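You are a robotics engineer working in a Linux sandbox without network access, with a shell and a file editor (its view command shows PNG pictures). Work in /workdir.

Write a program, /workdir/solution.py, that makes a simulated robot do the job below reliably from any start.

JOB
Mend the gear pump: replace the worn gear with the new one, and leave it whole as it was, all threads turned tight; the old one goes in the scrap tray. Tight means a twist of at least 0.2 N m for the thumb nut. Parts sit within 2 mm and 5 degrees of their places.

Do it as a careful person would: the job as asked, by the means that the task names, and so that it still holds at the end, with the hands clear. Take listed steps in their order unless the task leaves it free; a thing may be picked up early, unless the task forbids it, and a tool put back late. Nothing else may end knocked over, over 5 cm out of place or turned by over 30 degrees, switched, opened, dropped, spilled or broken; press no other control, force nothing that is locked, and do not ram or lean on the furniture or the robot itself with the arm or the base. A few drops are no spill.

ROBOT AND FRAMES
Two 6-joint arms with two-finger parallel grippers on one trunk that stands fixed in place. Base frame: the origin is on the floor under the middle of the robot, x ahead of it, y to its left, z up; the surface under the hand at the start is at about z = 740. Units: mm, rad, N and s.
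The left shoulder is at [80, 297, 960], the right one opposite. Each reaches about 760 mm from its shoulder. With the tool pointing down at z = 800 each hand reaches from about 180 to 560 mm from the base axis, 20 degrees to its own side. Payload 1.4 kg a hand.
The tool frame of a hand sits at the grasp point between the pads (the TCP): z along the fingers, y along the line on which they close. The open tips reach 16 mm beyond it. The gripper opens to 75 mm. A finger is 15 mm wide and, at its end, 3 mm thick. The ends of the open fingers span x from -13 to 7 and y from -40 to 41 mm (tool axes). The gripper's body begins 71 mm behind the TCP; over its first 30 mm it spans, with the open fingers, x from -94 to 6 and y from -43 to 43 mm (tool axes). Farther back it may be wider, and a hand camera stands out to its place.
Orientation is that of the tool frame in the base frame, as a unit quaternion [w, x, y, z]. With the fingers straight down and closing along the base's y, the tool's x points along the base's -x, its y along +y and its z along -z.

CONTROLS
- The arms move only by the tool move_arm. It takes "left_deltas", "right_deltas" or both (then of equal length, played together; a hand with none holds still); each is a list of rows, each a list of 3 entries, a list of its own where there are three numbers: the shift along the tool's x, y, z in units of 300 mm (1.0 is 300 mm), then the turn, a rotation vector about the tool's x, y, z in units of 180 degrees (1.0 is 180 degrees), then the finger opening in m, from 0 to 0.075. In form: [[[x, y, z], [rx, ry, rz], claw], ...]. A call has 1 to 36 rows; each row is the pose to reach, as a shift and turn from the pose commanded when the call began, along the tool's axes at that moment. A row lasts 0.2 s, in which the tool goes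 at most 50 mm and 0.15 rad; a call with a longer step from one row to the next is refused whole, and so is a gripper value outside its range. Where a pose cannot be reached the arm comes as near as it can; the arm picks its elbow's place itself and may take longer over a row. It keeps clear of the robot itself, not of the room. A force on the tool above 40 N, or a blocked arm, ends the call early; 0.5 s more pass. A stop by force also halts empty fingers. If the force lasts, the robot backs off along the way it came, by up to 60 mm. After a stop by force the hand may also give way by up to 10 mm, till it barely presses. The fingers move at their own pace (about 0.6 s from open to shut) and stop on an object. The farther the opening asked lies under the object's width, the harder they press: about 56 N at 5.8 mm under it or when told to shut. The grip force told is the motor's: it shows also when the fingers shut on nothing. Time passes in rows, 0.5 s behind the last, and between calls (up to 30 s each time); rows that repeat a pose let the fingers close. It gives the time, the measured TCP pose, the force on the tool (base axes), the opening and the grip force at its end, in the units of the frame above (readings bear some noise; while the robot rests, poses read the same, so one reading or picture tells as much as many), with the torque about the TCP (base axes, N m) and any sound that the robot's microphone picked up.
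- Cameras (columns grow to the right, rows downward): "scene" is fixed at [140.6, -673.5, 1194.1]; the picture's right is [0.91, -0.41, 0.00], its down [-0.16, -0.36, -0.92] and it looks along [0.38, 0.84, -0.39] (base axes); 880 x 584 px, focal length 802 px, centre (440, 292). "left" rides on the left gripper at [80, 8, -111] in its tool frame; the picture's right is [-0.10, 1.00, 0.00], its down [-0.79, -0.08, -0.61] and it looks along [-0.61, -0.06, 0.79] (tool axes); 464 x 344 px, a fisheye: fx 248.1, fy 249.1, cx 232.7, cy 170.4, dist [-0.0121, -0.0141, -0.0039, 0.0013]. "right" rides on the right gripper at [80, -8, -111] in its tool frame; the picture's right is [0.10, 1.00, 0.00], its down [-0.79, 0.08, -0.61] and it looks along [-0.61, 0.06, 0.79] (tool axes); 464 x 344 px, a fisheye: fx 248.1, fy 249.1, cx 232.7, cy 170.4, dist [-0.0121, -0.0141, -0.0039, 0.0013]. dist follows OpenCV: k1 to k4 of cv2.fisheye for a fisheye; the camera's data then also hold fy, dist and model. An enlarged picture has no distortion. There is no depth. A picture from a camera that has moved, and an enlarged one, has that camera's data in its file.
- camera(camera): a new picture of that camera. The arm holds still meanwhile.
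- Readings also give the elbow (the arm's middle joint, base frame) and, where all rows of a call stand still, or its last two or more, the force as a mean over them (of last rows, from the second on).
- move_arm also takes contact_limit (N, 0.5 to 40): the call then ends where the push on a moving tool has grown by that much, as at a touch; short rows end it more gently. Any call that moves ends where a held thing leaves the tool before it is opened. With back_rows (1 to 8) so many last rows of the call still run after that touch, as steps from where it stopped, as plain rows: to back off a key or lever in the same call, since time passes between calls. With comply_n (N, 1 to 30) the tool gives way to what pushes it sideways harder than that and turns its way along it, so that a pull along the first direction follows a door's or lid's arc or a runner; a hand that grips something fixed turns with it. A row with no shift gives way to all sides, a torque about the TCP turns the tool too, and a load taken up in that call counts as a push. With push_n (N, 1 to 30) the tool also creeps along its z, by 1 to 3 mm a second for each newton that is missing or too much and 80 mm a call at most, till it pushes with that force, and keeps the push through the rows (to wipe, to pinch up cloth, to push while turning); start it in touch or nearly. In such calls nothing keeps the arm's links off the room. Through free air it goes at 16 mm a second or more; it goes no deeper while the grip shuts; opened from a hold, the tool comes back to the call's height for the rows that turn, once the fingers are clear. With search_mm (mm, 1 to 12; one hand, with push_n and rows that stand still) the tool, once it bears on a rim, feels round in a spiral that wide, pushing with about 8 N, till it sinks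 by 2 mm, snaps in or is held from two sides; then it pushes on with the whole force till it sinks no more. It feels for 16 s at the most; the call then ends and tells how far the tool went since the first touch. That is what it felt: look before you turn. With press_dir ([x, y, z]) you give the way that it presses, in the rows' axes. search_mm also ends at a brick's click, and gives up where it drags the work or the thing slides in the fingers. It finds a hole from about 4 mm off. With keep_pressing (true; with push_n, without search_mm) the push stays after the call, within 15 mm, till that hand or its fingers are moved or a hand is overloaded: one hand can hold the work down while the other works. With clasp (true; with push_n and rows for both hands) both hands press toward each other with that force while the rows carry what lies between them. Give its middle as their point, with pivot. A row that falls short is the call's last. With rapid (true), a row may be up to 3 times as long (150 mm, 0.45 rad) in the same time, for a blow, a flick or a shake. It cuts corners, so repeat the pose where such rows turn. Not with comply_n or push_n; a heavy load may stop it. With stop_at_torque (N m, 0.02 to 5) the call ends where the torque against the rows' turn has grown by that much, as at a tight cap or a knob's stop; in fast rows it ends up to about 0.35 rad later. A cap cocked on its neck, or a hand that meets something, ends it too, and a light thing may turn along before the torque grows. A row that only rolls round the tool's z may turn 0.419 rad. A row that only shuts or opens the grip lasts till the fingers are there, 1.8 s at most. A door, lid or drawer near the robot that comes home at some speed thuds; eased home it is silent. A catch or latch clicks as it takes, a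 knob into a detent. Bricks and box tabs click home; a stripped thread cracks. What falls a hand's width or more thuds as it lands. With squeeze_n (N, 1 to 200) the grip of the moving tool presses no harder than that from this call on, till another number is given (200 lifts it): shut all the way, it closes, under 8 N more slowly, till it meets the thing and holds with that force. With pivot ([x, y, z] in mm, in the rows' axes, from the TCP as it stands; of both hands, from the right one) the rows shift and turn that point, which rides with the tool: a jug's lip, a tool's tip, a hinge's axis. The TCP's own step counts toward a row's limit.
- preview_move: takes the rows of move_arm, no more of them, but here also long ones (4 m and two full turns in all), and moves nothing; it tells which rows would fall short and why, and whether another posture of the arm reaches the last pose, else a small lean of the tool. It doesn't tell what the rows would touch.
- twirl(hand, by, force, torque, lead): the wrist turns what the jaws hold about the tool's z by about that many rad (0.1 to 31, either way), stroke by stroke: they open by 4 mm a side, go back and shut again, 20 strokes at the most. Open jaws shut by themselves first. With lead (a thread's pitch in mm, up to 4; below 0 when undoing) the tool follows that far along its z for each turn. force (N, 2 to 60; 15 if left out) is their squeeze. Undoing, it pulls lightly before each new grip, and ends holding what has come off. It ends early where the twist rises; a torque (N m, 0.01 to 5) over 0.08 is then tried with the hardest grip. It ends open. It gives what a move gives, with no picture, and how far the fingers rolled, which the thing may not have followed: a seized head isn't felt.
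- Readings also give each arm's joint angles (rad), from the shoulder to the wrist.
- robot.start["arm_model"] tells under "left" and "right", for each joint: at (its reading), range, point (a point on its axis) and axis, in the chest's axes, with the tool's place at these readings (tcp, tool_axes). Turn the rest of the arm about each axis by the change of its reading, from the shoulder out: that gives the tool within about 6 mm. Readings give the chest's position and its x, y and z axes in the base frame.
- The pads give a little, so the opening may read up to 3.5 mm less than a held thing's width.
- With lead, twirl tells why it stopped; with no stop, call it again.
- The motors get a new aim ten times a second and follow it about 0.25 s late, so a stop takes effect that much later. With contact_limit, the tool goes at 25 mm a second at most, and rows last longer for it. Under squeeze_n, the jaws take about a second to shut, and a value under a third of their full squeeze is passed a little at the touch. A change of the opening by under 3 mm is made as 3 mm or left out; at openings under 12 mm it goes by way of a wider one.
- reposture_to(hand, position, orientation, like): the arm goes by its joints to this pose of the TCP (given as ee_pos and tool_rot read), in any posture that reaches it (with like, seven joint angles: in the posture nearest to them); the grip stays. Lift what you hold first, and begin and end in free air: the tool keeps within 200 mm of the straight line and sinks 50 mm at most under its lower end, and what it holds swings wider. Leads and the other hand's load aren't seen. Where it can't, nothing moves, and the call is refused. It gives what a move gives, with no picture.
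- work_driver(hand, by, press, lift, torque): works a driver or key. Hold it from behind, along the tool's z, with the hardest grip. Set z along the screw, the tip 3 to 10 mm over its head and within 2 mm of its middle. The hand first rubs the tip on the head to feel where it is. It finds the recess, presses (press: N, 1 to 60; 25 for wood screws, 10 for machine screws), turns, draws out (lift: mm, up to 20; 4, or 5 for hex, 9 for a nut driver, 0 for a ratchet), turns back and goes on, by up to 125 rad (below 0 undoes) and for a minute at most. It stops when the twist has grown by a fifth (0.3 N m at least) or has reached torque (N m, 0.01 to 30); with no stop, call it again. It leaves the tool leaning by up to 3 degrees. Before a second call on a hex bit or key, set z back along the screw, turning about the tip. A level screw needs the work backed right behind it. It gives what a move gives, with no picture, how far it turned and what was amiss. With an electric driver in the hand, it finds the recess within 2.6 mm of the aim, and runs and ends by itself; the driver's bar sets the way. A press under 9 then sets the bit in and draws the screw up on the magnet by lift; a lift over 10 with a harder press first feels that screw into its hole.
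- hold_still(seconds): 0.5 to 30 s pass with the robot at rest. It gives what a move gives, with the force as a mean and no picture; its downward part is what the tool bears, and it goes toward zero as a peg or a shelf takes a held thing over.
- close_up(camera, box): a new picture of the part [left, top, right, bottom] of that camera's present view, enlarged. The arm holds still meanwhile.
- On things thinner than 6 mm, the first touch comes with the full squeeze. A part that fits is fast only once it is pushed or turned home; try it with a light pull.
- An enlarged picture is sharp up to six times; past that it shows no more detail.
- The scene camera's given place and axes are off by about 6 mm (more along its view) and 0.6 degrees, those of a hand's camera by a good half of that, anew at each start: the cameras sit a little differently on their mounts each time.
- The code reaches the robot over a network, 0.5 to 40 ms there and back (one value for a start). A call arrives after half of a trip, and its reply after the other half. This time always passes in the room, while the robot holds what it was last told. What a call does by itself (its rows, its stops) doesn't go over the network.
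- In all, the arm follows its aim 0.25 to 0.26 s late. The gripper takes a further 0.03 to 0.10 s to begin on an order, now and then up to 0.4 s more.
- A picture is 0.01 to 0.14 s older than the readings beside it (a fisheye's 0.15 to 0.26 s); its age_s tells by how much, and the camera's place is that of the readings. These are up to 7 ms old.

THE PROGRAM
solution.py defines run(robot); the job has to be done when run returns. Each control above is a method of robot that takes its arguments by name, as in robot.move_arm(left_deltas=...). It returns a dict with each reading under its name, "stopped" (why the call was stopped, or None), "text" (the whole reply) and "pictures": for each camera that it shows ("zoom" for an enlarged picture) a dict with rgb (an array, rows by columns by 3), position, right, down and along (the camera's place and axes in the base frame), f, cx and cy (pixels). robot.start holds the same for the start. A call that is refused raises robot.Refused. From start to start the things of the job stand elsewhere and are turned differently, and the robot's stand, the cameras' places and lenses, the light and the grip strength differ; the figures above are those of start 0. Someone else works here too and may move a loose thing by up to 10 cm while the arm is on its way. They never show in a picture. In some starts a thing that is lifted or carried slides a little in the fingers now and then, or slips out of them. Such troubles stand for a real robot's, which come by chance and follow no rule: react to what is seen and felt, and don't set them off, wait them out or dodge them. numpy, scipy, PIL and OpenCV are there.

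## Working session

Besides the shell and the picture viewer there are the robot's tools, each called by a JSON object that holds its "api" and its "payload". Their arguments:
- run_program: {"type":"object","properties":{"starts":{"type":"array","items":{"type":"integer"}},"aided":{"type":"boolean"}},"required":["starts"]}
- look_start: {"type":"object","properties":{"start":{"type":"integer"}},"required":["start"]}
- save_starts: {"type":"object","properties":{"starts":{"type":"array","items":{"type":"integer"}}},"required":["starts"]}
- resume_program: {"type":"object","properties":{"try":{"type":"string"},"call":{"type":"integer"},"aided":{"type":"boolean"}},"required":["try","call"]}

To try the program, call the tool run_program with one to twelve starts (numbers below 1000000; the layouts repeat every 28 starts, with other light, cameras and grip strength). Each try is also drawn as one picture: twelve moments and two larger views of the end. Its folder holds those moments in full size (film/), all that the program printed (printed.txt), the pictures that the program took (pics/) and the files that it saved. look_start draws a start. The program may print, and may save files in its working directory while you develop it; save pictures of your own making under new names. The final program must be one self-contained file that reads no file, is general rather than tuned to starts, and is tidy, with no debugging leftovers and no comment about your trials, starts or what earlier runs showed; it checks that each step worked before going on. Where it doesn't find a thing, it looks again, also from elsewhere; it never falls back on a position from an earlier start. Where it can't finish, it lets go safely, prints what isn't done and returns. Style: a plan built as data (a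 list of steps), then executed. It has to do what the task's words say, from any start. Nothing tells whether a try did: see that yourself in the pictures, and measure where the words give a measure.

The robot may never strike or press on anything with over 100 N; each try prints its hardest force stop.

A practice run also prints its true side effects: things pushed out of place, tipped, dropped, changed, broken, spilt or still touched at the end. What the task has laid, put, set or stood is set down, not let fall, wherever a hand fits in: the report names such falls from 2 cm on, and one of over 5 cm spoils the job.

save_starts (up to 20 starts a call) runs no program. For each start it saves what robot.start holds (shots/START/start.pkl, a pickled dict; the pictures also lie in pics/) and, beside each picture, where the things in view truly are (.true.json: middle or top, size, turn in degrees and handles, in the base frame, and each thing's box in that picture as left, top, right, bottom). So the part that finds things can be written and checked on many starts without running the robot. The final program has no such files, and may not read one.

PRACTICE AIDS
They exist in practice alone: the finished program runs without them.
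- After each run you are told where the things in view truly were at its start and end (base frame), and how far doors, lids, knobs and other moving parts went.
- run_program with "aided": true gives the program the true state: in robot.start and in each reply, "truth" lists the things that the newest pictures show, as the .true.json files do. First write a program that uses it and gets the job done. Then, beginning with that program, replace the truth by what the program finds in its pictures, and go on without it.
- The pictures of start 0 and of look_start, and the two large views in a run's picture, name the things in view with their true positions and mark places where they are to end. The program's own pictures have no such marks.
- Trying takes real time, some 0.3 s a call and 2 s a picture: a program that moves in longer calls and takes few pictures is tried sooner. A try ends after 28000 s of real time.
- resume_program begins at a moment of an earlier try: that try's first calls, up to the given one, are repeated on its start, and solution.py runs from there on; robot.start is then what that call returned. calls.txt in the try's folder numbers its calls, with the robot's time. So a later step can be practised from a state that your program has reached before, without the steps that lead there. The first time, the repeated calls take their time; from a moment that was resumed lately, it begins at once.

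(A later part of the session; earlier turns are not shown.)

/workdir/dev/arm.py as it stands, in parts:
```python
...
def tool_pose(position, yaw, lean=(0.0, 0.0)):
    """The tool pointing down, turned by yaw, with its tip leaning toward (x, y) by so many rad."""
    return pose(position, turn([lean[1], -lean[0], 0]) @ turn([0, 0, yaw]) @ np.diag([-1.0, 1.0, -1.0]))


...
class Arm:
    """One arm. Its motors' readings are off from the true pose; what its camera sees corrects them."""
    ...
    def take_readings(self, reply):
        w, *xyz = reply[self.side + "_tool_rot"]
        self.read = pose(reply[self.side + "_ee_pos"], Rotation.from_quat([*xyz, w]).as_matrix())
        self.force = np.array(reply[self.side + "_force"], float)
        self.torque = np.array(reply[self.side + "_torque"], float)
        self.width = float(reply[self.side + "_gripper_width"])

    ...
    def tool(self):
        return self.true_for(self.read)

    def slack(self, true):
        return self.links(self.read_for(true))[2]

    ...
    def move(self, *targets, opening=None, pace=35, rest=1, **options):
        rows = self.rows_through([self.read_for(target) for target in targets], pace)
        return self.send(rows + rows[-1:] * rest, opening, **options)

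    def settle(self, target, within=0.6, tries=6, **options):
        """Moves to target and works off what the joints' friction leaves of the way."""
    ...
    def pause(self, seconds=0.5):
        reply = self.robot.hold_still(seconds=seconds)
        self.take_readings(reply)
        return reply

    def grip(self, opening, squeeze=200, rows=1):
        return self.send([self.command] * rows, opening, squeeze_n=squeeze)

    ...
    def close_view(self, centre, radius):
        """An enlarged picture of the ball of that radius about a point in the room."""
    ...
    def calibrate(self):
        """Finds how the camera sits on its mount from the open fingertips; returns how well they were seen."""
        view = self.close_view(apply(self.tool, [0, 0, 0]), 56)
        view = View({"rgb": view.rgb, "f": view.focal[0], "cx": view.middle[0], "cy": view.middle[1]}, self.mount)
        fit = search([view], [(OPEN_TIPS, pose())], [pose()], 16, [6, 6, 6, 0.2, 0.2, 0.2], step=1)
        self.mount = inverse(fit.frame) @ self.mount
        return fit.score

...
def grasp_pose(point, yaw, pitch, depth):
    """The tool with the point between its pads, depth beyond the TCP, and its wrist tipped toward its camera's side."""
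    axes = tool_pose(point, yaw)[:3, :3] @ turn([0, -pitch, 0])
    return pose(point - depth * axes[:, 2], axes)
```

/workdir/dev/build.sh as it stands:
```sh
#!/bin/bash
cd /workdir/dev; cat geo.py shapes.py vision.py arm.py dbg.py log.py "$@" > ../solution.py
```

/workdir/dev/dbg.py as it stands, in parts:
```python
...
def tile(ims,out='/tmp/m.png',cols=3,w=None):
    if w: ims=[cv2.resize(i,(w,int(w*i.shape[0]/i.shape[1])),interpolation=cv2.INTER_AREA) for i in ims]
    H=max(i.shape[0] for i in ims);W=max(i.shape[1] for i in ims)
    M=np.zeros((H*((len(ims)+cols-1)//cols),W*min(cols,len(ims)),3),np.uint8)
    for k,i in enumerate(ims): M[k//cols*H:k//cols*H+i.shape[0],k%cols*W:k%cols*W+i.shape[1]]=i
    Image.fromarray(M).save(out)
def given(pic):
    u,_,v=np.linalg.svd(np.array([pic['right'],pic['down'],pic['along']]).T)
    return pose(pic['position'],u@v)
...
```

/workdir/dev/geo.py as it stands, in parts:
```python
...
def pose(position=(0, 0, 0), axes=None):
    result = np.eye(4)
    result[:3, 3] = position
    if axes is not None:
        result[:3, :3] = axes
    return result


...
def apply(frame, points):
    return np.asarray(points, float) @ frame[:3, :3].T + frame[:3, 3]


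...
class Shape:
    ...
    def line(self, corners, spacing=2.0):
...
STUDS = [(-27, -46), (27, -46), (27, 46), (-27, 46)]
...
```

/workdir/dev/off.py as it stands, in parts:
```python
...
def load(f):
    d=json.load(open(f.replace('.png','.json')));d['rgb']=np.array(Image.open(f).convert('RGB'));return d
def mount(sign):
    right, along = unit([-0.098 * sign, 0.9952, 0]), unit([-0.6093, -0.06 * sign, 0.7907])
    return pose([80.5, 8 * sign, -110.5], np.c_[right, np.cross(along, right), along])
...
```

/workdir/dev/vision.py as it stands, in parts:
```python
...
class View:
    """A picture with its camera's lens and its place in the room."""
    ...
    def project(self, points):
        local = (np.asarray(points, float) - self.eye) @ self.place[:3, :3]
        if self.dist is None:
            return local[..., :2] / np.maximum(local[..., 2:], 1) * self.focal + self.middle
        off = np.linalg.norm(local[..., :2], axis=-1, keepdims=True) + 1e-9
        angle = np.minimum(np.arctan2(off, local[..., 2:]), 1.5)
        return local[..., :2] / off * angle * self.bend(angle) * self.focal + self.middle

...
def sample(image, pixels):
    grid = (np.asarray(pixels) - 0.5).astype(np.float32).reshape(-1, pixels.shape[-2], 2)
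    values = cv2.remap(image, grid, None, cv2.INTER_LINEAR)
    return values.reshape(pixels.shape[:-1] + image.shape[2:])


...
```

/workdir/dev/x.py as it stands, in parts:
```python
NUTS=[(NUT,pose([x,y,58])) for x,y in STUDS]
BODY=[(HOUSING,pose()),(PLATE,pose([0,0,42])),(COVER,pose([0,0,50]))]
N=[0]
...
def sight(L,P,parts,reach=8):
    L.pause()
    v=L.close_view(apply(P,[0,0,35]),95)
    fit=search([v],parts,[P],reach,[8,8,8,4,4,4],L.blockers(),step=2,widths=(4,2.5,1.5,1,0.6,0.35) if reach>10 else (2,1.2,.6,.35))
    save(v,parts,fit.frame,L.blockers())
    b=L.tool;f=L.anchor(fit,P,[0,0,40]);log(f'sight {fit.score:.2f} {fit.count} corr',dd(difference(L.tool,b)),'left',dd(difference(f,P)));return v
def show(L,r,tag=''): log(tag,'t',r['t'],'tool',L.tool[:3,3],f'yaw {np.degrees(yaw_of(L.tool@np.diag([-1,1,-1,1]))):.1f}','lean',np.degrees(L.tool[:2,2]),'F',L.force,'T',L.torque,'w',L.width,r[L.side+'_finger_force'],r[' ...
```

```bash
cd /workdir; cat dev/vision.py dev/arm.py
```

```text
# ---------------------------------------------------------------- pictures

class View:
    """A picture with its camera's lens and its place in the room."""

    def __init__(self, picture, place):
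        self.rgb, self.place = picture.get("rgb"), place
        self.focal = np.array([picture["f"], picture.get("fy", picture["f"])], float)
        self.middle = np.array([picture["cx"], picture["cy"]], float)
        self.dist = picture.get("dist")
        self.eye = place[:3, 3]
        self.tensors = {}

    def bend(self, angle):
        return 1 + sum(k * angle ** (2 * n + 2) for n, k in enumerate(self.dist))

    def project(self, points):
        local = (np.asarray(points, float) - self.eye) @ self.place[:3, :3]
        if self.dist is None:
            return local[..., :2] / np.maximum(local[..., 2:], 1) * self.focal + self.middle
        off = np.linalg.norm(local[..., :2], axis=-1, keepdims=True) + 1e-9
        angle = np.minimum(np.arctan2(off, local[..., 2:]), 1.5)
        return local[..., :2] / off * angle * self.bend(angle) * self.focal + self.middle

    def rays(self, pixels):
        flat = (np.asarray(pixels, float) - self.middle) / self.focal
        if self.dist is None:
            local = np.concatenate([flat, np.ones_like(flat[..., :1])], -1)
        else:
            angle = off = np.linalg.norm(flat, axis=-1, keepdims=True) + 1e-9
            for _ in range(6):
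                angle = off / self.bend(angle)
            local = np.concatenate([flat / off * np.sin(angle), np.cos(angle)], -1)
        return unit(local) @ self.place[:3, :3].T

    def at_height(self, pixels, z):
        rays = self.rays(pixels)
        return self.eye + rays * (z - self.eye[2]) / np.minimum(rays[..., 2:], -1e-3)

    def shows(self, pixels, margin=3):
        height, width = self.rgb.shape[:2]
        return np.all((pixels > margin) & (pixels < [width - 1 - margin, height - 1 - margin]), -1)

    def scale(self, point):
        """Pixels to the millimetre at a point."""
        return self.focal[0] / np.linalg.norm(point - self.eye)

    def tensor(self, blur):
        if blur not in self.tensors:
            smooth = cv2.GaussianBlur(np.sqrt(self.rgb.astype(np.float32) + 12) * 24, (0, 0), blur)
            smooth += 0.7 * (smooth - smooth.mean(2, keepdims=True))
            gx, gy = (cv2.Sobel(smooth, cv2.CV_32F, *order, ksize=3) * (blur / 8) for order in ((1, 0), (0, 1)))
            self.tensors[blur] = np.dstack([(gx * gx - gy * gy).mean(2), (2 * gx * gy).mean(2)])
        return self.tensors[blur]

    def edge_strength(self, pixels, normals, blur):
        """How sharply the colour changes along the normals, and only along them."""
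        values = sample(self.tensor(blur), pixels)
        nx, ny = normals[..., 0], normals[..., 1]
        return np.sqrt(np.maximum(values[..., 0] * (nx * nx - ny * ny) + values[..., 1] * 2 * nx * ny, 0))


def sample(image, pixels):
    grid = (np.asarray(pixels) - 0.5).astype(np.float32).reshape(-1, pixels.shape[-2], 2)
    values = cv2.remap(image, grid, None, cv2.INTER_LINEAR)
    return values.reshape(pixels.shape[:-1] + image.shape[2:])


def visible_edges(view, parts, frame, blockers):
    """The edge points of parts (pairs of shape and pose within frame) that the view can see, in that frame."""
    eye = apply(inverse(frame), view.eye)
    points, tangents = [], []
    for shape, place in parts:
        own, along = shape.edges(apply(inverse(place), eye))
        points.append(apply(place, own))
        tangents.append(along @ place[:3, :3].T)
    points, tangents = np.vstack(points), np.vstack(tangents)
    world = apply(frame, points)
    seen = view.shows(view.project(world))
    for shape, place in [(shape, frame @ place) for shape, place in parts] + list(blockers):
        back = inverse(place)
        seen[seen] = ~shape.hides(apply(back, world[seen]), apply(back, view.eye))
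    return points[seen], tangents[seen]


def image_edges(view, frame, points, tangents):
    pixels = view.project(apply(frame, points))
    along = unit(view.project(apply(frame, points + 0.2 * tangents)) - pixels)
    return pixels, along[..., ::-1] * [1, -1]


def nudged(frame, change, centre):
    """The frame shifted by change[:3] and turned by change[3:] about its point centre (room axes)."""
    axes = turn(change[3:]) @ frame[:3, :3]
    return pose(apply(frame, centre) + change[:3] - axes @ centre, axes)


def edge_candidates(view, pixels, normals, reach, blur, keep=5):
    offsets = np.arange(-np.ceil(reach) - 1, np.ceil(reach) + 1.5)
    strength = view.edge_strength(pixels[:, None] + offsets[:, None] * normals[:, None], normals[:, None], blur)
    before, here, after = strength[:, :-2], strength[:, 1:-1], strength[:, 2:]
    peak = (here > before) & (here >= after)
    weight = np.where(peak, here ** 2 / (here ** 2 + 3.0 ** 2) * np.minimum(1, 0.6 + here / 40), 0)
    where = offsets[1:-1] + np.where(peak, 0.5 * (after - before) / (2 * here - before - after + 1e-6), 0)
    best = np.argsort(-weight, 1)[:, :keep]
    return np.take_along_axis(where, best, 1), np.take_along_axis(weight, best, 1)


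class Fit:
    def __init__(self, frame, score=0.0, count=0, information=None):
        self.frame, self.score, self.count, self.information = frame, score, count, information


def align(views, parts, frame, prior, spread, blockers=(), widths=(2.5, 1.2, 0.6, 0.35)):
    """Moves frame till the parts' edges lie on the edges in the views.

    prior is the expected frame and spread its doubt (three shifts in mm, three turns in degrees).
    The score tells which share of the visible edge points found an edge.
    """
    centre = np.mean([apply(place, shape.centre) for shape, place in parts], 0)
    stiffness = np.diag(1 / np.r_[spread[:3], np.radians(spread[3:])] ** 2)
    fit = Fit(frame)
    for stage, width in enumerate(widths):
        if stage % 2 == 0:
            edges = [visible_edges(view, parts, frame, blockers) for view in views]
        slopes, places, weights, blurs = [], [], [], []
        for view, (points, tangents) in zip(views, edges):
            if len(points) < 5:
                continue
            scale = view.scale(apply(frame, centre))
            pixels, normals = image_edges(view, frame, points, tangents)
            moved = [view.project(apply(nudged(frame, step, centre), points)) for step in np.eye(6) * 1e-3]
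            slopes.append(np.sum((np.array(moved) - pixels) * normals, 2).T * 1e3 / scale)
            blur = 1.0 if scale < 4 else 1.6
            where, weight = edge_candidates(view, pixels, normals, max(3 * width * scale, 4), blur)
            places.append(where / scale)
            weights.append(weight)
            blurs.append(np.full((len(points), 1), 0.5 / scale))
        if not slopes:
            return Fit(frame)
        slopes, places, weights, blurs = (np.vstack(item) for item in (slopes, places, weights, blurs))
        drift = np.r_[apply(frame, centre) - apply(prior, centre), turn_vector(frame[:3, :3] @ prior[:3, :3].T)]
        change = np.zeros(6)
        for sigma in width * np.array([1, 1, 0.9, 0.8, 0.7, 0.7]):
            variance = sigma ** 2 + blurs ** 2
            match = weights * np.exp(-(places - (slopes @ change)[:, None]) ** 2 / (2 * variance))
            share = match / (match.sum(1, keepdims=True) + 0.15) / (variance * 6)
            information = slopes.T @ (slopes * share.sum(1, keepdims=True))
            change = np.linalg.solve(information + stiffness, slopes.T @ (share * places).sum(1) - stiffness @ drift)
        frame = nudged(frame, change, centre)
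        near = np.exp(-(places - (slopes @ change)[:, None]) ** 2 / (2 * (0.4 ** 2 + blurs ** 2)))
        fit = Fit(frame, float((weights * near).max(1).mean()), len(slopes), information)
    return fit


def best_shifts(view, parts, frame, reach, blockers=(), step=1.5, keep=3):
    """The level shifts of frame, within reach, at which its edges best meet the view's: (score, frame) pairs."""
    points, tangents = visible_edges(view, parts, frame, blockers)
    if len(points) < 10:
        return []
    pick = np.linspace(0, len(points) - 1, min(len(points), 160)).astype(int)
    _, normals = image_edges(view, frame, points[pick], tangents[pick])
    world = apply(frame, points[pick])
    line = np.arange(-np.ceil(reach / step), np.ceil(reach / step) + 1) * step
    shifts = np.stack(np.meshgrid(line, line, [0.0]), -1).reshape(-1, 3)
    blur = float(np.clip(np.round(0.6 * step * view.scale(world.mean(0))), 1, 6))
    strength = view.edge_strength(view.project(world + shifts[:, None]), normals, blur)
    scores = (strength / (strength + 4)).mean(1).reshape(len(line), -1).astype(np.float32)
    peaks = np.flatnonzero(scores >= cv2.dilate(scores, np.ones((5, 5), np.uint8)))
    return [(scores.flat[k], shifted(frame, shifts[k])) for k in peaks[np.argsort(-scores.flat[peaks])][:keep]]


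def search(views, parts, guesses, reach, spread, blockers=(), step=1.5, tries=4, widths=(2.5, 1.2, 0.6, 0.35)):
    """The best fit near any of the guessed frames."""
    starts = [item for guess in guesses for item in best_shifts(views[0], parts, guess, reach, blockers, step)]
    starts.sort(key=lambda item: -item[0])
    fits = [align(views, parts, frame, frame, spread, blockers, widths) for _, frame in starts[:tries]]
    return max(fits, key=lambda fit: fit.score, default=Fit(guesses[0]))


# ---------------------------------------------------------------- arms

def tool_pose(position, yaw, lean=(0.0, 0.0)):
    """The tool pointing down, turned by yaw, with its tip leaning toward (x, y) by so many rad."""
    return pose(position, turn([lean[1], -lean[0], 0]) @ turn([0, 0, yaw]) @ np.diag([-1.0, 1.0, -1.0]))


def difference(to, since):
    return np.r_[to[:3, 3] - since[:3, 3], turn_vector(to[:3, :3] @ since[:3, :3].T)]


def displaced(frame, change):
    return pose(frame[:3, 3] + change[:3], turn(change[3:]) @ frame[:3, :3])


class Arm:
    """One arm. Its motors' readings are off from the true pose; what its camera sees corrects them."""

    OFFSETS = np.r_[np.radians([0.7, 1.0, 1.2, 2.5, 2.0, 4.0]), 8.0, 8.0, 5.0]
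    PLAY = np.r_[np.radians([0.15, 0.1, 0.15, 0.4, 0.3, 0.3]), 0.5, 0.5, 0.5]

    def __init__(self, robot, side):
        self.robot, self.side = robot, side
        self.sign = 1 if side == "left" else -1
        self.base = np.array([60.0, 300.0 * self.sign, robot.start["chest position"][2]])
        right, along = unit([-0.098 * self.sign, 0.9952, 0]), unit([-0.6093, -0.06 * self.sign, 0.7907])
        self.mount = pose([80.5, 8 * self.sign, -110.5], np.c_[right, np.cross(along, right), along])
        self.take_readings(robot.start)
        self.command, self.opening = self.read, self.width
        self.error = np.zeros(18)
        self.doubt = np.diag(np.r_[self.OFFSETS, self.PLAY] ** 2)
        self.seen_from = self.read
        self.learn(self.read[:3, 3], np.zeros(6), np.diag([6.0, 6.0, 6.0, 9.0, 9.0, 9.0]) ** 2)

    def take_readings(self, reply):
        w, *xyz = reply[self.side + "_tool_rot"]
        self.read = pose(reply[self.side + "_ee_pos"], Rotation.from_quat([*xyz, w]).as_matrix())
        self.force = np.array(reply[self.side + "_force"], float)
        self.torque = np.array(reply[self.side + "_torque"], float)
        self.width = float(reply[self.side + "_gripper_width"])

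    def links(self, read):
        """Axes and points of the joints at a pose, and how far (mm) that pose lies within the arm's limits."""
        x, _, z = read[:3, :3].T
        wrist = read[:3, 3] - 44 * x - 166.4 * z
        out = unit((wrist - self.base) * [1, 1, 0])
        across = np.cross(UP, out)
        swing = unit(np.cross(z, across))
        pitch = wrist - 74 * np.cross(across, swing)
        shoulder = self.base + 20 * out
        span = np.linalg.norm(pitch - shoulder)
        slope = np.arctan2((pitch - shoulder) @ UP, (pitch - shoulder) @ out)
        slope += np.arccos(np.clip((264 ** 2 + span ** 2 - 252.3 ** 2) / (2 * 264 * span), -1, 1))
        elbow = shoulder + 264 * (np.cos(slope) * out + np.sin(slope) * UP)
        bend = np.arctan2(np.cross(pitch - elbow, wrist - pitch) @ across, (pitch - elbow) @ (wrist - pitch)) - 0.24
        roll = np.arctan2(np.cross(x, -swing) @ z, -x @ swing)
        slack = min(516.3 - span, span - 150, (1.536 - abs(bend)) * 150, (2.059 - abs(roll)) * 100)
        return np.array([UP, across, across, across, swing, z]), np.array([self.base, shoulder, elbow, pitch, wrist, wrist]), slack

    def sensitivity(self, read, point):
        axes, points, _ = self.links(read)
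        slopes = np.hstack([np.vstack([np.cross(axes, point - points).T, axes.T]), np.eye(6, 3)])
        return np.hstack([slopes, slopes])

    def true_for(self, read):
        return displaced(read, self.sensitivity(read, read[:3, 3]) @ self.error)

    def read_for(self, true):
        read = true
        for _ in range(3):
            read = displaced(true, -self.sensitivity(read, read[:3, 3]) @ self.error)
        return read

    @property
    def tool(self):
        return self.true_for(self.read)

    def slack(self, true):
        return self.links(self.read_for(true))[2]

    def learn(self, point, miss, noise):
        """Takes in that the hand is truly off by miss (a shift at point and a turn), within the covariance noise."""
        moved = difference(self.read, self.seen_from)
        kept = np.exp(-(np.linalg.norm(moved[:3]) + 200 * np.linalg.norm(moved[3:])) / 400 - 0.15)
        fade = np.r_[np.ones(9), np.full(9, kept)]
        self.doubt = self.doubt * np.outer(fade, fade) + np.diag(np.r_[np.zeros(9), self.PLAY ** 2 * (1 - kept ** 2)])
        slopes = self.sensitivity(self.read, point)
        miss = miss + slopes @ (self.error * (1 - fade))
        gain = self.doubt @ slopes.T @ np.linalg.inv(slopes @ self.doubt @ slopes.T + noise)
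        self.error = self.error * fade + gain @ miss
        self.doubt = self.doubt - gain @ slopes @ self.doubt
        self.seen_from = self.read

    def send(self, commands, opening=None, **options):
        """Plays poses of the motors, one a row."""
        self.opening = self.opening if opening is None else float(np.clip(opening, 0, 75))
        for first in range(0, len(commands), 36):
            steps = [inverse(self.command) @ command for command in commands[first:first + 36]]
            rows = [[list(step[:3, 3] / 300), list(turn_vector(step[:3, :3]) / np.pi), self.opening / 1000] for step in steps]
            reply = self.robot.move_arm(**{self.side + "_deltas": rows}, **options)
            self.take_readings(reply)
            self.command = commands[first:first + 36][-1]
            gap = difference(self.read, self.command)
            if reply["stopped"] or "push_n" in options or np.linalg.norm(gap[:3]) > 15 or np.linalg.norm(gap[3:]) > 0.07:
                self.command = self.read
                break
        return reply

    def rows_through(self, commands, pace):
        rows, last = [], self.command
        for command in commands:
            change = difference(command, last)
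            count = int(np.ceil(max(np.linalg.norm(change[:3]) / pace, np.linalg.norm(change[3:]) / 0.13, 1e-3)))
            rows += [displaced(last, change * (k + 1) / count) for k in range(count)]
            last = command
        return rows

    def move(self, *targets, opening=None, pace=35, rest=1, **options):
        rows = self.rows_through([self.read_for(target) for target in targets], pace)
        return self.send(rows + rows[-1:] * rest, opening, **options)

    def settle(self, target, within=0.6, tries=6, **options):
        """Moves to target and works off what the joints' friction leaves of the way."""
        reply = self.move(target, **options)
        goal = self.read_for(target)
        for _ in range(tries):
            miss = difference(goal, self.read)
            if reply["stopped"] or max(np.linalg.norm(miss[:2]), abs(miss[2]) / 1.6, np.linalg.norm(miss[3:]) * 70) < within:
                break
            reply = self.send(self.rows_through([displaced(self.command, 0.7 * miss)], 20)[-36:])
        return reply

    def pause(self, seconds=0.5):
        reply = self.robot.hold_still(seconds=seconds)
        self.take_readings(reply)
        return reply

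    def grip(self, opening, squeeze=200, rows=1):
        return self.send([self.command] * rows, opening, squeeze_n=squeeze)

    def wide_view(self):
        return View(self.robot.camera(camera=self.side)["pictures"][self.side], self.tool @ self.mount)

    def close_view(self, centre, radius):
        """An enlarged picture of the ball of that radius about a point in the room."""
        place = self.tool @ self.mount
        lens = View(self.robot.start["pictures"][self.side], place)
        pixels = lens.project(centre + radius * unit(np.random.default_rng(0).normal(size=(80, 3))))
        size = np.array(lens.rgb.shape[1::-1])
        low = np.clip(pixels.min(0), 0, size - 40)
        high = np.clip(pixels.max(0), low + 40, size)
        return View(self.robot.close_up(camera=self.side, box=[*map(int, low), *map(int, high)])["pictures"]["zoom"], place)

    def blockers(self):
        return [(shape, self.tool @ place) for shape, place in fingers(self.width)]

    def calibrate(self):
        """Finds how the camera sits on its mount from the open fingertips; returns how well they were seen."""
        view = self.close_view(apply(self.tool, [0, 0, 0]), 56)
        view = View({"rgb": view.rgb, "f": view.focal[0], "cx": view.middle[0], "cy": view.middle[1]}, self.mount)
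        fit = search([view], [(OPEN_TIPS, pose())], [pose()], 16, [6, 6, 6, 0.2, 0.2, 0.2], step=1)
        self.mount = inverse(fit.frame) @ self.mount
        return fit.score

    def anchor(self, fit, known, centre, free=()):
        """Corrects the arm from a fit of a thing whose pose is known, but for the free shifts and turns.

        Returns the thing's pose as the corrected arm sees it.
        """
        before, point = self.tool, apply(fit.frame, centre)
        miss = np.r_[apply(known, centre) - point, turn_vector(known[:3, :3] @ fit.frame[:3, :3].T)]
        noise = np.linalg.inv(fit.information + np.eye(6) * 1e-3) + np.diag(np.r_[0.1, 0.1, 0.15, [0.002] * 3] ** 2)
        for axis in free:
            miss[axis], noise[axis, axis] = 0, 1e6
        self.learn(point, miss, noise)
        return self.tool @ inverse(before) @ fit.frame


def grasp_pose(point, yaw, pitch, depth):
    """The tool with the point between its pads, depth beyond the TCP, and its wrist tipped toward its camera's side."""
    axes = tool_pose(point, yaw)[:3, :3] @ turn([0, -pitch, 0])
    return pose(point - depth * axes[:, 2], axes)
```

```bash
cd /workdir; cat dev/dbg.py dev/log.py dev/x.py dev/off.py dev/mont.py; cat /tmp/e.py
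```

```text
from PIL import Image
def overlay(view,parts,frame,blockers=(),up=2,color=(255,0,255)):
    im=cv2.resize(view.rgb,None,fx=up,fy=up,interpolation=cv2.INTER_CUBIC)
    p,t=visible_edges(view,parts,frame,blockers)
    for u,v in view.project(apply(frame,p))*up: cv2.circle(im,(int(u*8-4),int(v*8-4)),8,color,-1,cv2.LINE_AA,3)
    return im
def tile(ims,out='/tmp/m.png',cols=3,w=None):
    if w: ims=[cv2.resize(i,(w,int(w*i.shape[0]/i.shape[1])),interpolation=cv2.INTER_AREA) for i in ims]
    H=max(i.shape[0] for i in ims);W=max(i.shape[1] for i in ims)
    M=np.zeros((H*((len(ims)+cols-1)//cols),W*min(cols,len(ims)),3),np.uint8)
    for k,i in enumerate(ims): M[k//cols*H:k//cols*H+i.shape[0],k%cols*W:k%cols*W+i.shape[1]]=i
    Image.fromarray(M).save(out)
def given(pic):
    u,_,v=np.linalg.svd(np.array([pic['right'],pic['down'],pic['along']]).T)
    return pose(pic['position'],u@v)
np.set_printoptions(precision=2,suppress=True,linewidth=200)
import time,pickle
_log=open('log.txt','w')
def log(*a): print(*a,file=_log,flush=True)
def short(r): return ' | '.join(l for l in r['text'].split('\n') if not l.startswith(('left_','right_','chest','t:')) and 'joints allow' not in l)
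def dd(d): return np.r_[d[:3],np.degrees(d[3:])]
NUTS=[(NUT,pose([x,y,58])) for x,y in STUDS]
BODY=[(HOUSING,pose()),(PLATE,pose([0,0,42])),(COVER,pose([0,0,50]))]
N=[0]
def save(view,parts,frame,blockers=(),tag=''):
    N[0]+=1;Image.fromarray(overlay(view,parts,frame,blockers)).save(f'o{N[0]:03d}{tag}.png')
def sight(L,P,parts,reach=8):
    L.pause()
    v=L.close_view(apply(P,[0,0,35]),95)
    fit=search([v],parts,[P],reach,[8,8,8,4,4,4],L.blockers(),step=2,widths=(4,2.5,1.5,1,0.6,0.35) if reach>10 else (2,1.2,.6,.35))
    save(v,parts,fit.frame,L.blockers())
    b=L.tool;f=L.anchor(fit,P,[0,0,40]);log(f'sight {fit.score:.2f} {fit.count} corr',dd(difference(L.tool,b)),'left',dd(difference(f,P)));return v
def show(L,r,tag=''): log(tag,'t',r['t'],'tool',L.tool[:3,3],f'yaw {np.degrees(yaw_of(L.tool@np.diag([-1,1,-1,1]))):.1f}','lean',np.degrees(L.tool[:2,2]),'F',L.force,'T',L.torque,'w',L.width,r[L.side+'_finger_force'],r['stopped'],short(r))
import pickle,json,time,sys,glob
def load(f):
    d=json.load(open(f.replace('.png','.json')));d['rgb']=np.array(Image.open(f).convert('RGB'));return d
def mount(sign):
    right, along = unit([-0.098 * sign, 0.9952, 0]), unit([-0.6093, -0.06 * sign, 0.7907])
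    return pose([80.5, 8 * sign, -110.5], np.c_[right, np.cross(along, right), along])
def onplane(v,uv,axis,val):
    r=v.rays(np.array(uv,float));return v.eye+r*((val-v.eye[axis])/r[:,axis])[:,None]
import sys
from PIL import Image, ImageDraw
def mont(files,out,cols=2,w=700):
    ims=[Image.open(f).convert('RGB') for f in files]
    h=int(w*max(i.size[1]/i.size[0] for i in ims))
    M=Image.new('RGB',(w*min(cols,len(ims)),h*((len(ims)+cols-1)//cols)))
    for k,(f,i) in enumerate(zip(files,ims)):
        i=i.resize((w,int(w*i.size[1]/i.size[0])),Image.LANCZOS);ImageDraw.Draw(i).text((4,4),'/'.join(f.split('/')[-3:]),fill='yellow');M.paste(i,((k%cols)*w,(k//cols)*h))
    M.save(out)
if __name__=='__main__': mont(sys.argv[3:],'/tmp/m.png',int(sys.argv[1]),int(sys.argv[2]))
def run(robot):
    L=Arm(robot,'left');R=Arm(robot,'right')
    T={o['name']:o for o in robot.start['truth']};P=pose([*T['pump cover']['centre'][:2],740])
    R.move(tool_pose([230,-330,1000],0))
    L.move(tool_pose([300,420,940],0));log('cal',L.calibrate(),L.mount[:3,3])
    L.move(tool_pose(apply(P,[-30,0,170]),0));sight(L,P,BODY+NUTS,30)
    n=apply(P,[-27,-46,0]);th=np.radians(15);y0,y1=np.radians([-105,75]);rise=0
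    G=lambda y,z:grasp_pose(n+[0,0,z+77.5],y,th,8)
    L.move(G(y1,30),opening=36);sight(L,P,BODY+NUTS)
    L.move(G(0,30),G(y0,30));sight(L,P,BODY+NUTS)
    show(L,L.settle(G(y0,0),pace=15))
    for i in range(14):
        t=time.time()
        show(L,L.grip(0,30),'grip')
        ys=np.linspace(y0,y1,25)[1:]
        r=L.move(*[G(y,rise+(y-y0)/6.283) for y in ys]);show(L,r,'turn')
        L.grip(36)
        r=L.move(*[G(y,rise+.5) for y in ys[::-1]],G(y0,rise+.5));L.settle(G(y0,rise+.5))
        sight(L,P,BODY+NUTS[1:])
        v=L.close_view(n+[0,0,76+rise],26)
        fit=search([v],[(NUT,pose())],[pose(n+[0,0,58+rise+k]) for k in (0,2)],2,[1,1,4,2,2,1],L.blockers());log(f'{time.time()-t:.0f}s nut',fit.score,fit.frame[:3,3]-n,tilt_of(fit.frame));save(v,[(NUT,pose())],fit.frame,L.blockers(),'n')
        rise=fit.frame[2,3]-n[2]-58
        L.settle(G(y0,rise))
    L.grip(0,30);show(L,L.move(G(y0,rise+25),pace=4,contact_limit=15));L.close_view(n+[0,0,76+rise],45)
```

View /workdir/start0/pics/000_scene.png

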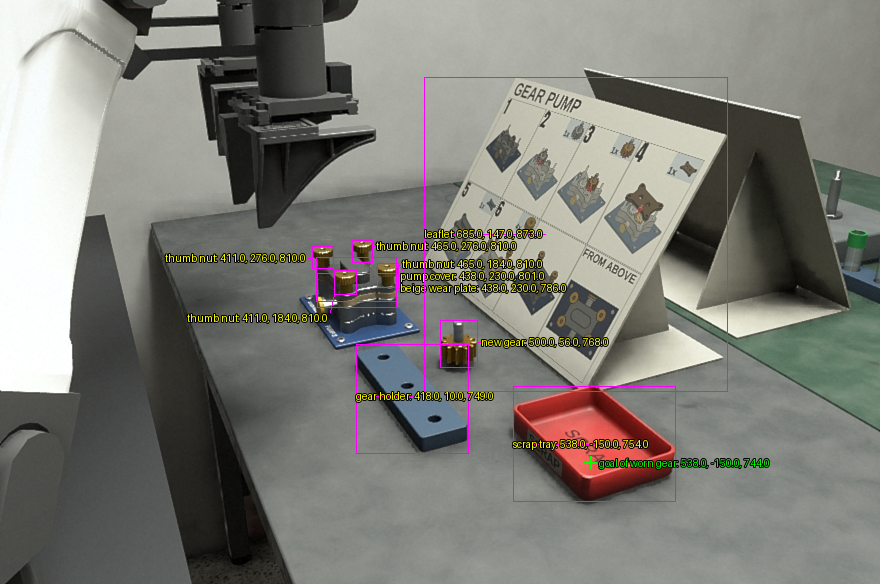

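```bash
cd /workdir; cat shots/0/pics/000_scene.true.json | python3 -c "
import json,sys
d=json.load(sys.stdin)
for o in (d if isinstance(d,list) else d.get('things',d)): print(o)
"; ls runs/009_start0; tail -5 runs/009_start0/calls.txt; cat runs/009_start0/log.txt | head -20
```

```text
{'name': 'new gear', 'centre': [500.0, 56.0, 768.0], 'size': [42.0, 42.0, 55.0], 'yaw': -120.0, 'tilt': 0, 'foot_top_z': [740.0, 795.0], 'box': [440, 320, 477, 367]}
{'name': 'beige wear plate', 'centre': [438.0, 230.0, 786.0], 'size': [111.0, 73.0, 8.0], 'yaw': -90.0, 'tilt': 0, 'foot_top_z': [782.0, 790.0], 'box': [317, 273, 396, 307]}
{'name': 'pump cover', 'centre': [438.0, 230.0, 801.0], 'size': [111.0, 73.0, 22.0], 'yaw': -90.0, 'tilt': 0, 'foot_top_z': [790.0, 812.0], 'box': [316, 257, 396, 301]}
{'name': 'thumb nut', 'centre': [411.0, 276.0, 810.0], 'size': [26.0, 26.0, 24.0], 'yaw': -90.0, 'tilt': 0, 'foot_top_z': [798.0, 822.0], 'box': [312, 246, 333, 268]}
{'name': 'thumb nut', 'centre': [465.0, 276.0, 810.0], 'size': [26.0, 26.0, 24.0], 'yaw': -90.0, 'tilt': 0, 'foot_top_z': [798.0, 822.0], 'box': [352, 240, 372, 262]}
{'name': 'thumb nut', 'centre': [411.0, 184.0, 810.0], 'size': [26.0, 26.0, 24.0], 'yaw': -90.0, 'tilt': 0, 'foot_top_z': [798.0, 822.0], 'box': [334, 270, 356, 294]}
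{'name': 'thumb nut', 'centre': [465.0, 184.0, 810.0], 'size': [26.0, 26.0, 24.0], 'yaw': -90.0, 'tilt': 0, 'foot_top_z': [798.0, 822.0], 'box': [377, 263, 398, 287]}
{'name': 'scrap', 'top': [538.0, -150.0, 744.0], 'size': [124.0, 94.0], 'yaw': -90.0}
{'name': 'gear holder', 'centre': [418.0, 10.0, 749.0], 'size': [190.0, 50.0, 18.0], 'yaw': -90.0, 'tilt': 0, 'foot_top_z': [740.0, 758.0], 'box': [356, 344, 468, 453]}
{'name': 'scrap tray', 'centre': [538.0, -150.0, 754.0], 'size': [130.0, 100.0, 28.0], 'yaw': -90.0, 'tilt': 0, 'foot_top_z': [740.0, 768.0], 'box': [513, 386, 675, 501]}
{'name': 'leaflet', 'centre': [685.0, 147.0, 873.0], 'size': [420.0, 193.0, 265.0], 'yaw': -90.0, 'tilt': 0, 'foot_top_z': [740.0, 1005.0], 'box': [424, 77, 727, 391]}
calls.txt
film
film.png
log.txt
o001.png
o002.png
o003.png
o004.png
o005n.png
o006.png
o007n.png
o008.png
o009n.png
o010.png
o011n.png
o012.png
o013n.png
o014.png
o015n.png
o016.png
o017n.png
o018.png
o019n.png
o020.png
o021n.png
o022.png
o023n.png
o024.png
o025n.png
o026.png
o027n.png
o028.png
o029n.png
o030.png
o031n.png
pics
printed.txt
solution.py
221 448.1 s close_up
222 449.4 s move_arm
223 450.7 s move_arm
224 452.8 s move_arm
225 452.8 s close_up
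cal 0.8382772605996913 [  81.91    7.9  -109.32]
sight 0.61 894 corr [ 1.26  1.77  1.68  0.23  0.64 -1.9 ] left [-0.    0.03  0.01  0.   -0.01  0.  ]
sight 0.67 765 corr [-1.16  0.26  0.2  -0.31 -0.31  0.14] left [-0.07  0.03 -0.    0.05  0.12  0.02]
sight 0.55 721 corr [ 0.33 -1.7  -0.36  0.44 -0.65 -0.14] left [-0.16 -0.14 -0.   -0.21  0.28 -0.03]
 t 24.2 tool [411.6  186.35 825.39] yaw -105.2 lean [ -3.91 -14.44] F [-2.2  1.2  0. ] T [ 0.   -0.01  0.  ] w 36.0 0.0 None 
grip t 25.5 tool [411.3  186.05 825.38] yaw -105.3 lean [ -4.08 -14.43] F [-1.4  0.4  0.7] T [ 0.02  0.   -0.05] w 24.6 27.2 None 
turn t 36.5 tool [409.92 180.58 825.58] yaw 74.7 lean [ 3.92 13.81] F [-5.9  2.8 -0.7] T [-0.07 -0.06 -0.08] w 24.6 27.1 None 
sight 0.53 663 corr [-0.03 -0.51 -0.39  0.17 -0.22 -0.06] left [-0.16 -0.11  0.04 -0.18  0.24 -0.02]
18s nut 0.8004792363642709 [ 0.11  1.29 59.32] 0.805410870390601
grip t 55.2 tool [411.   185.13 827.26] yaw -105.1 lean [ -3.87 -14.41] F [ 1.2  0.5 -0.1] T [ 0.02 -0.04  0.  ] w 24.6 27.9 None 
turn t 65.9 tool [410.   180.86 827.75] yaw 74.6 lean [ 3.75 13.71] F [-2.4  1.4  0.1] T [-0.11 -0.31  0.01] w 24.6 27.4 None 
sight 0.53 669 corr [ 0.   -0.25 -0.18  0.1  -0.13  0.03] left [-0.16 -0.11  0.03 -0.17  0.23 -0.05]
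19s nut 0.8177421881555127 [ 0.    1.2  59.65] 0.7099797606068682
grip t 83.6 tool [411.41 185.78 826.88] yaw -105.1 lean [ -3.88 -14.15] F [ 0.  -0.4 -0.3] T [ 0.05  0.03 -0.02] w 24.6 27.2 None 
turn t 94.4 tool [409.89 180.61 826.86] yaw 74.9 lean [ 3.96 13.47] F [-4.7  2.1 -0.3] T [-0.07 -0.24 -0.03] w 24.6 26.9 None 
sight 0.53 678 corr [ 0.25  0.7  -0.05  0.08 -0.06  0.16] left [-0.09 -0.06  0.02 -0.06  0.13 -0.06]
18s nut 0.8059732593910062 [ 0.13  1.22 60.08] 0.4725876918137158
grip t 113.9 tool [411.56 186.18 827.11] yaw -104.9 lean [ -3.97 -14.22] F [-2.6 -0.4  0. ] T [-0.01 -0.05  0.03] w 24.6 26.8 None 
turn t 124.8 tool [409.75 180.39 827.61] yaw 74.9 lean [ 3.88 13.72] F [-2.   1.3  0. ] T [-0.15 -0.09 -0.08] w 24.6 27.5 None 
sight 0.53 656 corr [-0.36 -0.36  0.1  -0.02  0.07 -0.09] left [-0.03 -0.04 -0.   -0.08  0.04  0.01]
```

```bash
cd /workdir; cat > dev/env.py <<'E'
import os
_d='/workdir/dev/'
for _f in ('geo','shapes','vision','arm','dbg','off'): exec(open(_d+_f+'.py').read())
def truth(s,cam='scene'):
    d=json.load(open(f'/workdir/shots/{s}/pics/000_{cam}.true.json'))
    return d if isinstance(d,list) else d.get('things',d)
def alltruth(s):
    T={}
    for c in ('scene','left','right'):
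        for o in truth(s,c): T[o['name']]=o
    return T
def rect(view,x0,x1,y0,y1,res=2,z=740):
    xs=np.arange(x1,x0,-res);ys=np.arange(y1,y0,-res)
    P=np.stack(np.meshgrid(ys,xs),-1)[...,::-1];P=np.dstack([P,np.full(P.shape[:2],z)])
    uv=view.project(P);im=sample(view.rgb,uv)
    im[((P-view.eye)@view.place[:3,2])<=0]=0
    return im
E
cat > /tmp/a.py <<'E'
exec(open('/workdir/dev/env.py').read())
ims=[]
for s in range(28):
    T=alltruth(s);c=T['pump cover']['centre']
    p=load(f'/workdir/shots/{s}/pics/000_left.png');v=View(p,given(p))
    im=rect(v,c[0]-260,c[0]+200,c[1]-300,c[1]+380,res=2.4).copy()
    for d in (100,200,300): cv2.line(im,(int((380-d)/2.4),0),(int((380-d)/2.4),6),(255,255,0))
    for d in (100,200): cv2.line(im,(0,int((200+d)/2.4)),(6,int((200+d)/2.4)),(255,255,0))
    cv2.putText(im,f'{s} {c[0]:.0f},{c[1]:.0f}',(8,20),0,.45,(255,255,0))
    ims.append(im)
tile(ims,cols=5)
E
python3 /tmp/a.py
```

```text
(no output)
```

View /tmp/m.png

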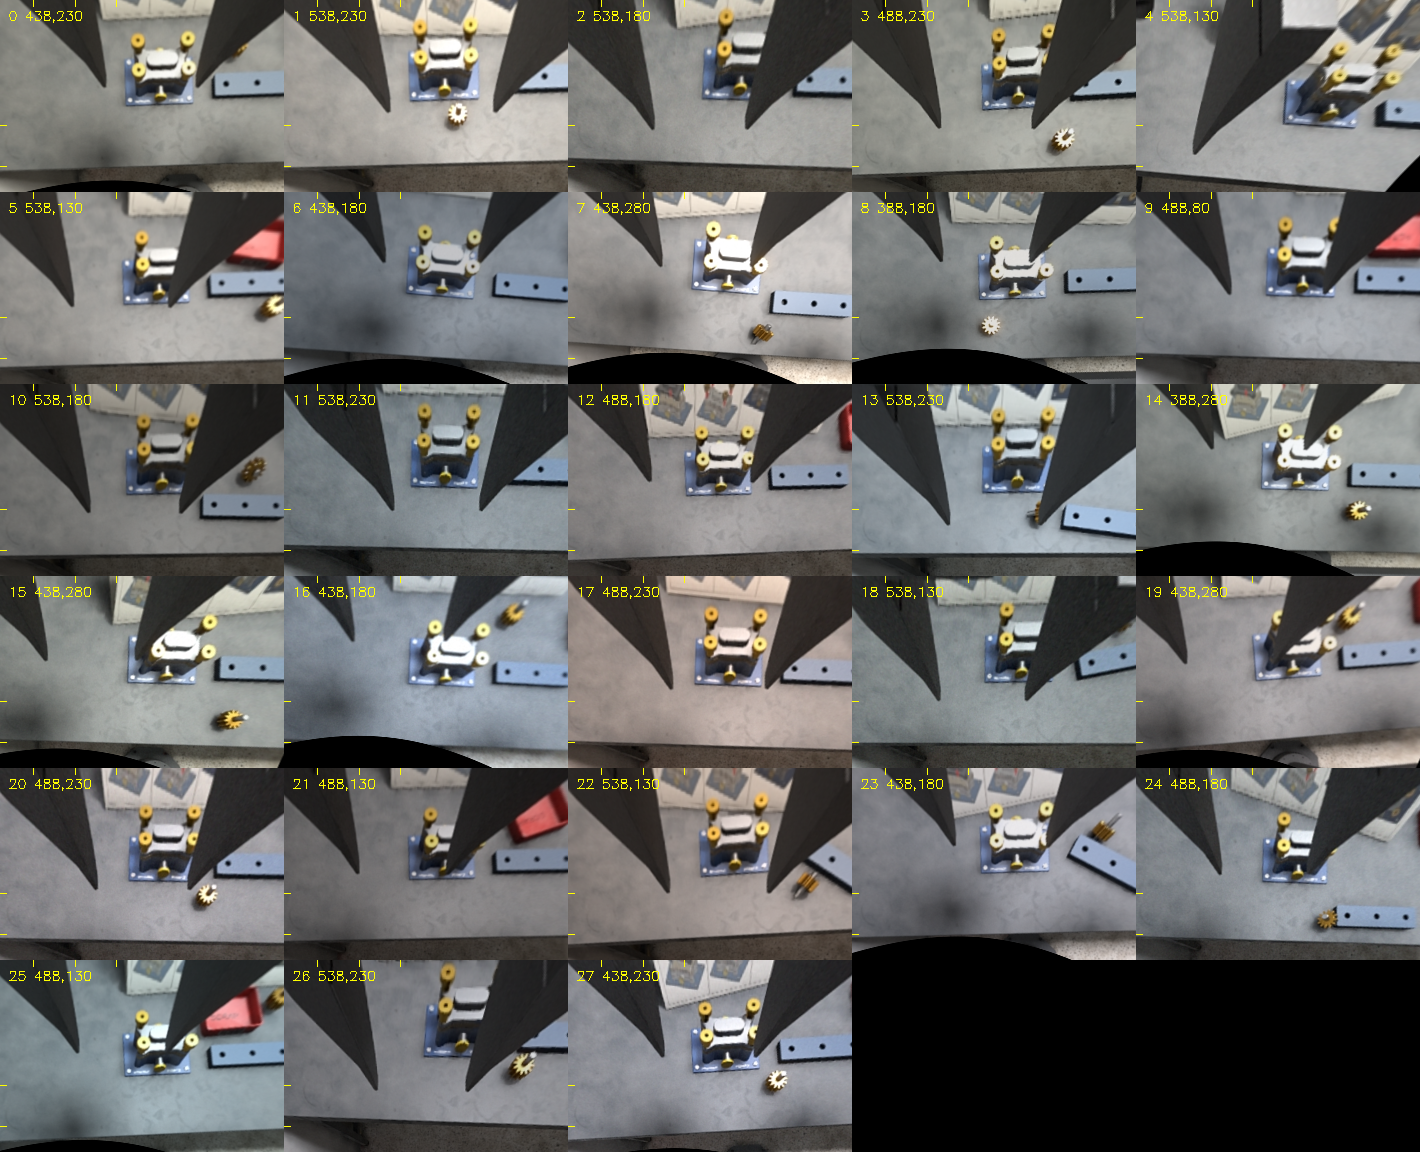

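```bash
cd /workdir; python3 - <<'E'
import re
s=open('dev/arm.py').read()
s=s.replace('''        self.take_readings(robot.start)
        self.command''','''        self.lens = robot.start["pictures"][side]
        self.take_readings(robot.start)
        self.command''')
s=s.replace('lens = View(self.robot.start["pictures"][self.side], place)','lens = View(self.lens, place)')
s=s.replace("np.linalg.norm(change[3:]) / 0.13","np.linalg.norm(change[3:]) / 0.148")
open('dev/arm.py','w').write(s)
E
cat > dev/log.py <<'E'

import time,pickle,os
_log=open('log.txt','w')
def log(*a): print(*a,file=_log,flush=True)
def short(r): return ' | '.join(l for l in r['text'].split('\n') if not l.startswith(('left_','right_','chest','t:')) and 'joints allow' not in l)
def dd(d): return np.r_[d[:3],np.degrees(d[3:])]
class Counting:
    def __init__(s,robot,n=0): s.r=robot;s.n=n;s.start=robot.start;s.Refused=robot.Refused;s.last=robot.start
    def __getattr__(s,name):
        if name.startswith('__'): raise AttributeError(name)
        f=getattr(s.r,name)
        def g(**k):
            s.n+=1;s.last=f(**k);return s.last
        return g
def freeze(arm): return {k:v for k,v in arm.__dict__.items() if k!='robot'}
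def thaw(robot,d):
    a=Arm.__new__(Arm);a.__dict__.update(d);a.robot=robot;return a
def mark(robot,L,R,**more):
    pickle.dump(dict(n=robot.n,L=freeze(L),R=freeze(R),**more),open(f'state{robot.n}.pkl','wb'));log('MARK',robot.n,robot.last.get('t'))
def restore(robot,run,n):
    d=pickle.load(open(f'/workdir/runs/{run}/state{n}.pkl','rb'));robot=Counting(robot,n)
    return robot,thaw(robot,d['L']),thaw(robot,d['R']),d
E
cat >> dev/x.py <<'E'
def stroke_for(arm,head):
    best=None
    yaws=np.radians(np.arange(-170,171,5))
    for pitch in np.radians([15,20,25,30]):
        ok=np.array([min(arm.slack(grasp_pose(head+[0,0,z],y,pitch,9.5)) for z in (0,25))>5 for y in yaws])
        runs=np.split(np.flatnonzero(ok),np.flatnonzero(np.diff(np.flatnonzero(ok))>1)+1)
        run_=max(runs,key=len)
        if len(run_) and (best is None or len(run_)>best[0]+6): best=(len(run_),pitch,yaws[run_[0]],yaws[run_[-1]])
    return best[1:]
def shots(L,c,r,tag):
    L.pause();v=L.close_view(c,r);N[0]+=1;pickle.dump((v.rgb,v.focal,v.middle,v.place,L.tool,L.width),open(f'v{N[0]:03d}{tag}.pkl','wb'));return v
E
cat > /tmp/e.py <<'E'
def run(robot):
    robot=Counting(robot)
    L=Arm(robot,'left');R=Arm(robot,'right')
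    T={o['name']:o for o in robot.start['truth']};P=pose([*T['pump cover']['centre'][:2],740])
    R.move(tool_pose([230,-330,1000],0))
    L.move(tool_pose([300,420,940],0));log('cal',L.calibrate(),L.mount[:3,3])
    L.move(tool_pose(apply(P,[-30,0,170]),0));sight(L,P,BODY+NUTS,30)
    for k in range(4):
        n=apply(P,[*STUDS[k],0]);rise=0;rest=BODY+NUTS[k+1:]
        th,y0,y1=stroke_for(L,n+[0,0,77.5]);log('stroke',np.degrees([th,y0,y1]))
        G=lambda y,z:grasp_pose(n+[0,0,z+77.5],y,th,9.5)
        L.move(G(0,50),opening=35);sight(L,P,BODY+NUTS[k:])
        L.move(G(y1,25));sight(L,P,BODY+NUTS[k:])
        L.move(G(0,25),G(y0,25));sight(L,P,BODY+NUTS[k:])
        show(L,L.settle(G(y0,0),pace=15))
        ys=np.linspace(y0,y1,int((y1-y0)/0.14)+2)[1:];d=(y1-y0)/6.283
        for i in range(20):
            t=time.time()
            L.grip(0,30)
            r=L.move(*[G(y,rise+(y-y0)/6.283) for y in ys]);show(L,r,'turn');rise+=d
            if rise>4.4:
                z=L.tool[2,3];r=L.move(G(y1,rise+6),pace=2,contact_limit=12);show(L,r,f'pull {rise:.1f} rose {L.tool[2,3]-z:.1f}')
                if L.tool[2,3]-z>3.5: break
                L.move(G(y1,rise))
            L.grip(35)
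            L.move(*[G(y,rise) for y in ys[::-1]],G(y0,rise));log(f'{time.time()-t:.1f}s')
        show(L,L.move(G(y1,30),pace=5,contact_limit=15),'up')
        v=shots(L,n+[0,0,85],45,'held')
        spot=apply(P,[-120+45*k,130,0])
        H=lambda z:grasp_pose(spot+[0,0,19.5+z],0,th,9.5)
        L.move(G(y1,45),H(100),H(15));v=shots(L,spot+[0,0,20],45,'park')
        show(L,L.move(H(-3),pace=2,contact_limit=5),'down');L.grip(40);L.move(H(110))
        mark(robot,L,R,P=P)
    for y in (-90,0,90):
        L.move(grasp_pose(apply(P,[0,0,110]),np.radians(y),.26,0),opening=75);sight(L,P,BODY);shots(L,apply(P,[0,0,55]),70,'cover')
    mark(robot,L,R,P=P)
E
dev/build.sh x.py /tmp/e.py
```

```text
(no output)
```

{"api": "run_program", "payload": {"starts": [0], "aided": true}}

```text
start 0: the program ran to its end; ended at 1259 s after 457 calls; force stops 0; side effects: none; picture: runs/010_start0/film.png
truly, at the start (base frame, mm): new gear middle [500.0, 56.0, 768.0], turned -120.0 degrees; beige wear plate middle [438.0, 230.0, 786.0], turned -90.0 degrees; pump cover middle [438.0, 230.0, 801.0], turned -90.0 degrees; thumb nut middle [411.0, 276.0, 810.0], turned -90.0 degrees; thumb nut middle [465.0, 276.0, 810.0], turned -90.0 degrees; thumb nut middle [411.0, 184.0, 810.0], turned -90.0 degrees; thumb nut middle [465.0, 184.0, 810.0], turned -90.0 degrees; scrap top [538.0, -150.0, 744.0], turned -90.0 degrees; gear holder middle [418.0, 10.0, 749.0], turned -90.0 degrees; scrap tray middle [538.0, -150.0, 754.0], turned -90.0 degrees; leaflet middle [685.0, 147.0, 873.0], turned -90.0 degrees
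truly, at the end (base frame, mm): new gear middle [500.0, 56.0, 768.0], turned -120.0 degrees; beige wear plate middle [438.0, 230.0, 786.0], turned -90.0 degrees; pump cover middle [438.0, 230.0, 801.0], turned -90.0 degrees; thumb nut middle [411.0, 276.0, 816.0], turned -21.0 degrees; thumb nut middle [401.0, 357.0, 752.0], turned -147.0 degrees; thumb nut middle [317.0, 357.0, 752.0], turned 14.0 degrees; thumb nut middle [461.0, 185.0, 816.0], turned 118.0 degrees; scrap top [538.0, -150.0, 744.0], turned -90.0 degrees; gear holder middle [418.0, 10.0, 749.0], turned -90.0 degrees; leaflet middle [685.0, 147.0, 873.0], turned -90.0 degrees; green lead middle [359.0, -488.0, 743.0]; green plug middle [477.0, -514.0, 747.0], turned -90.0 degrees; scrap tray middle [538.0, -150.0, 754.0], turned -90.0 degrees; yellow plug middle [474.0, -566.0, 747.0], turned -90.0 degrees
```

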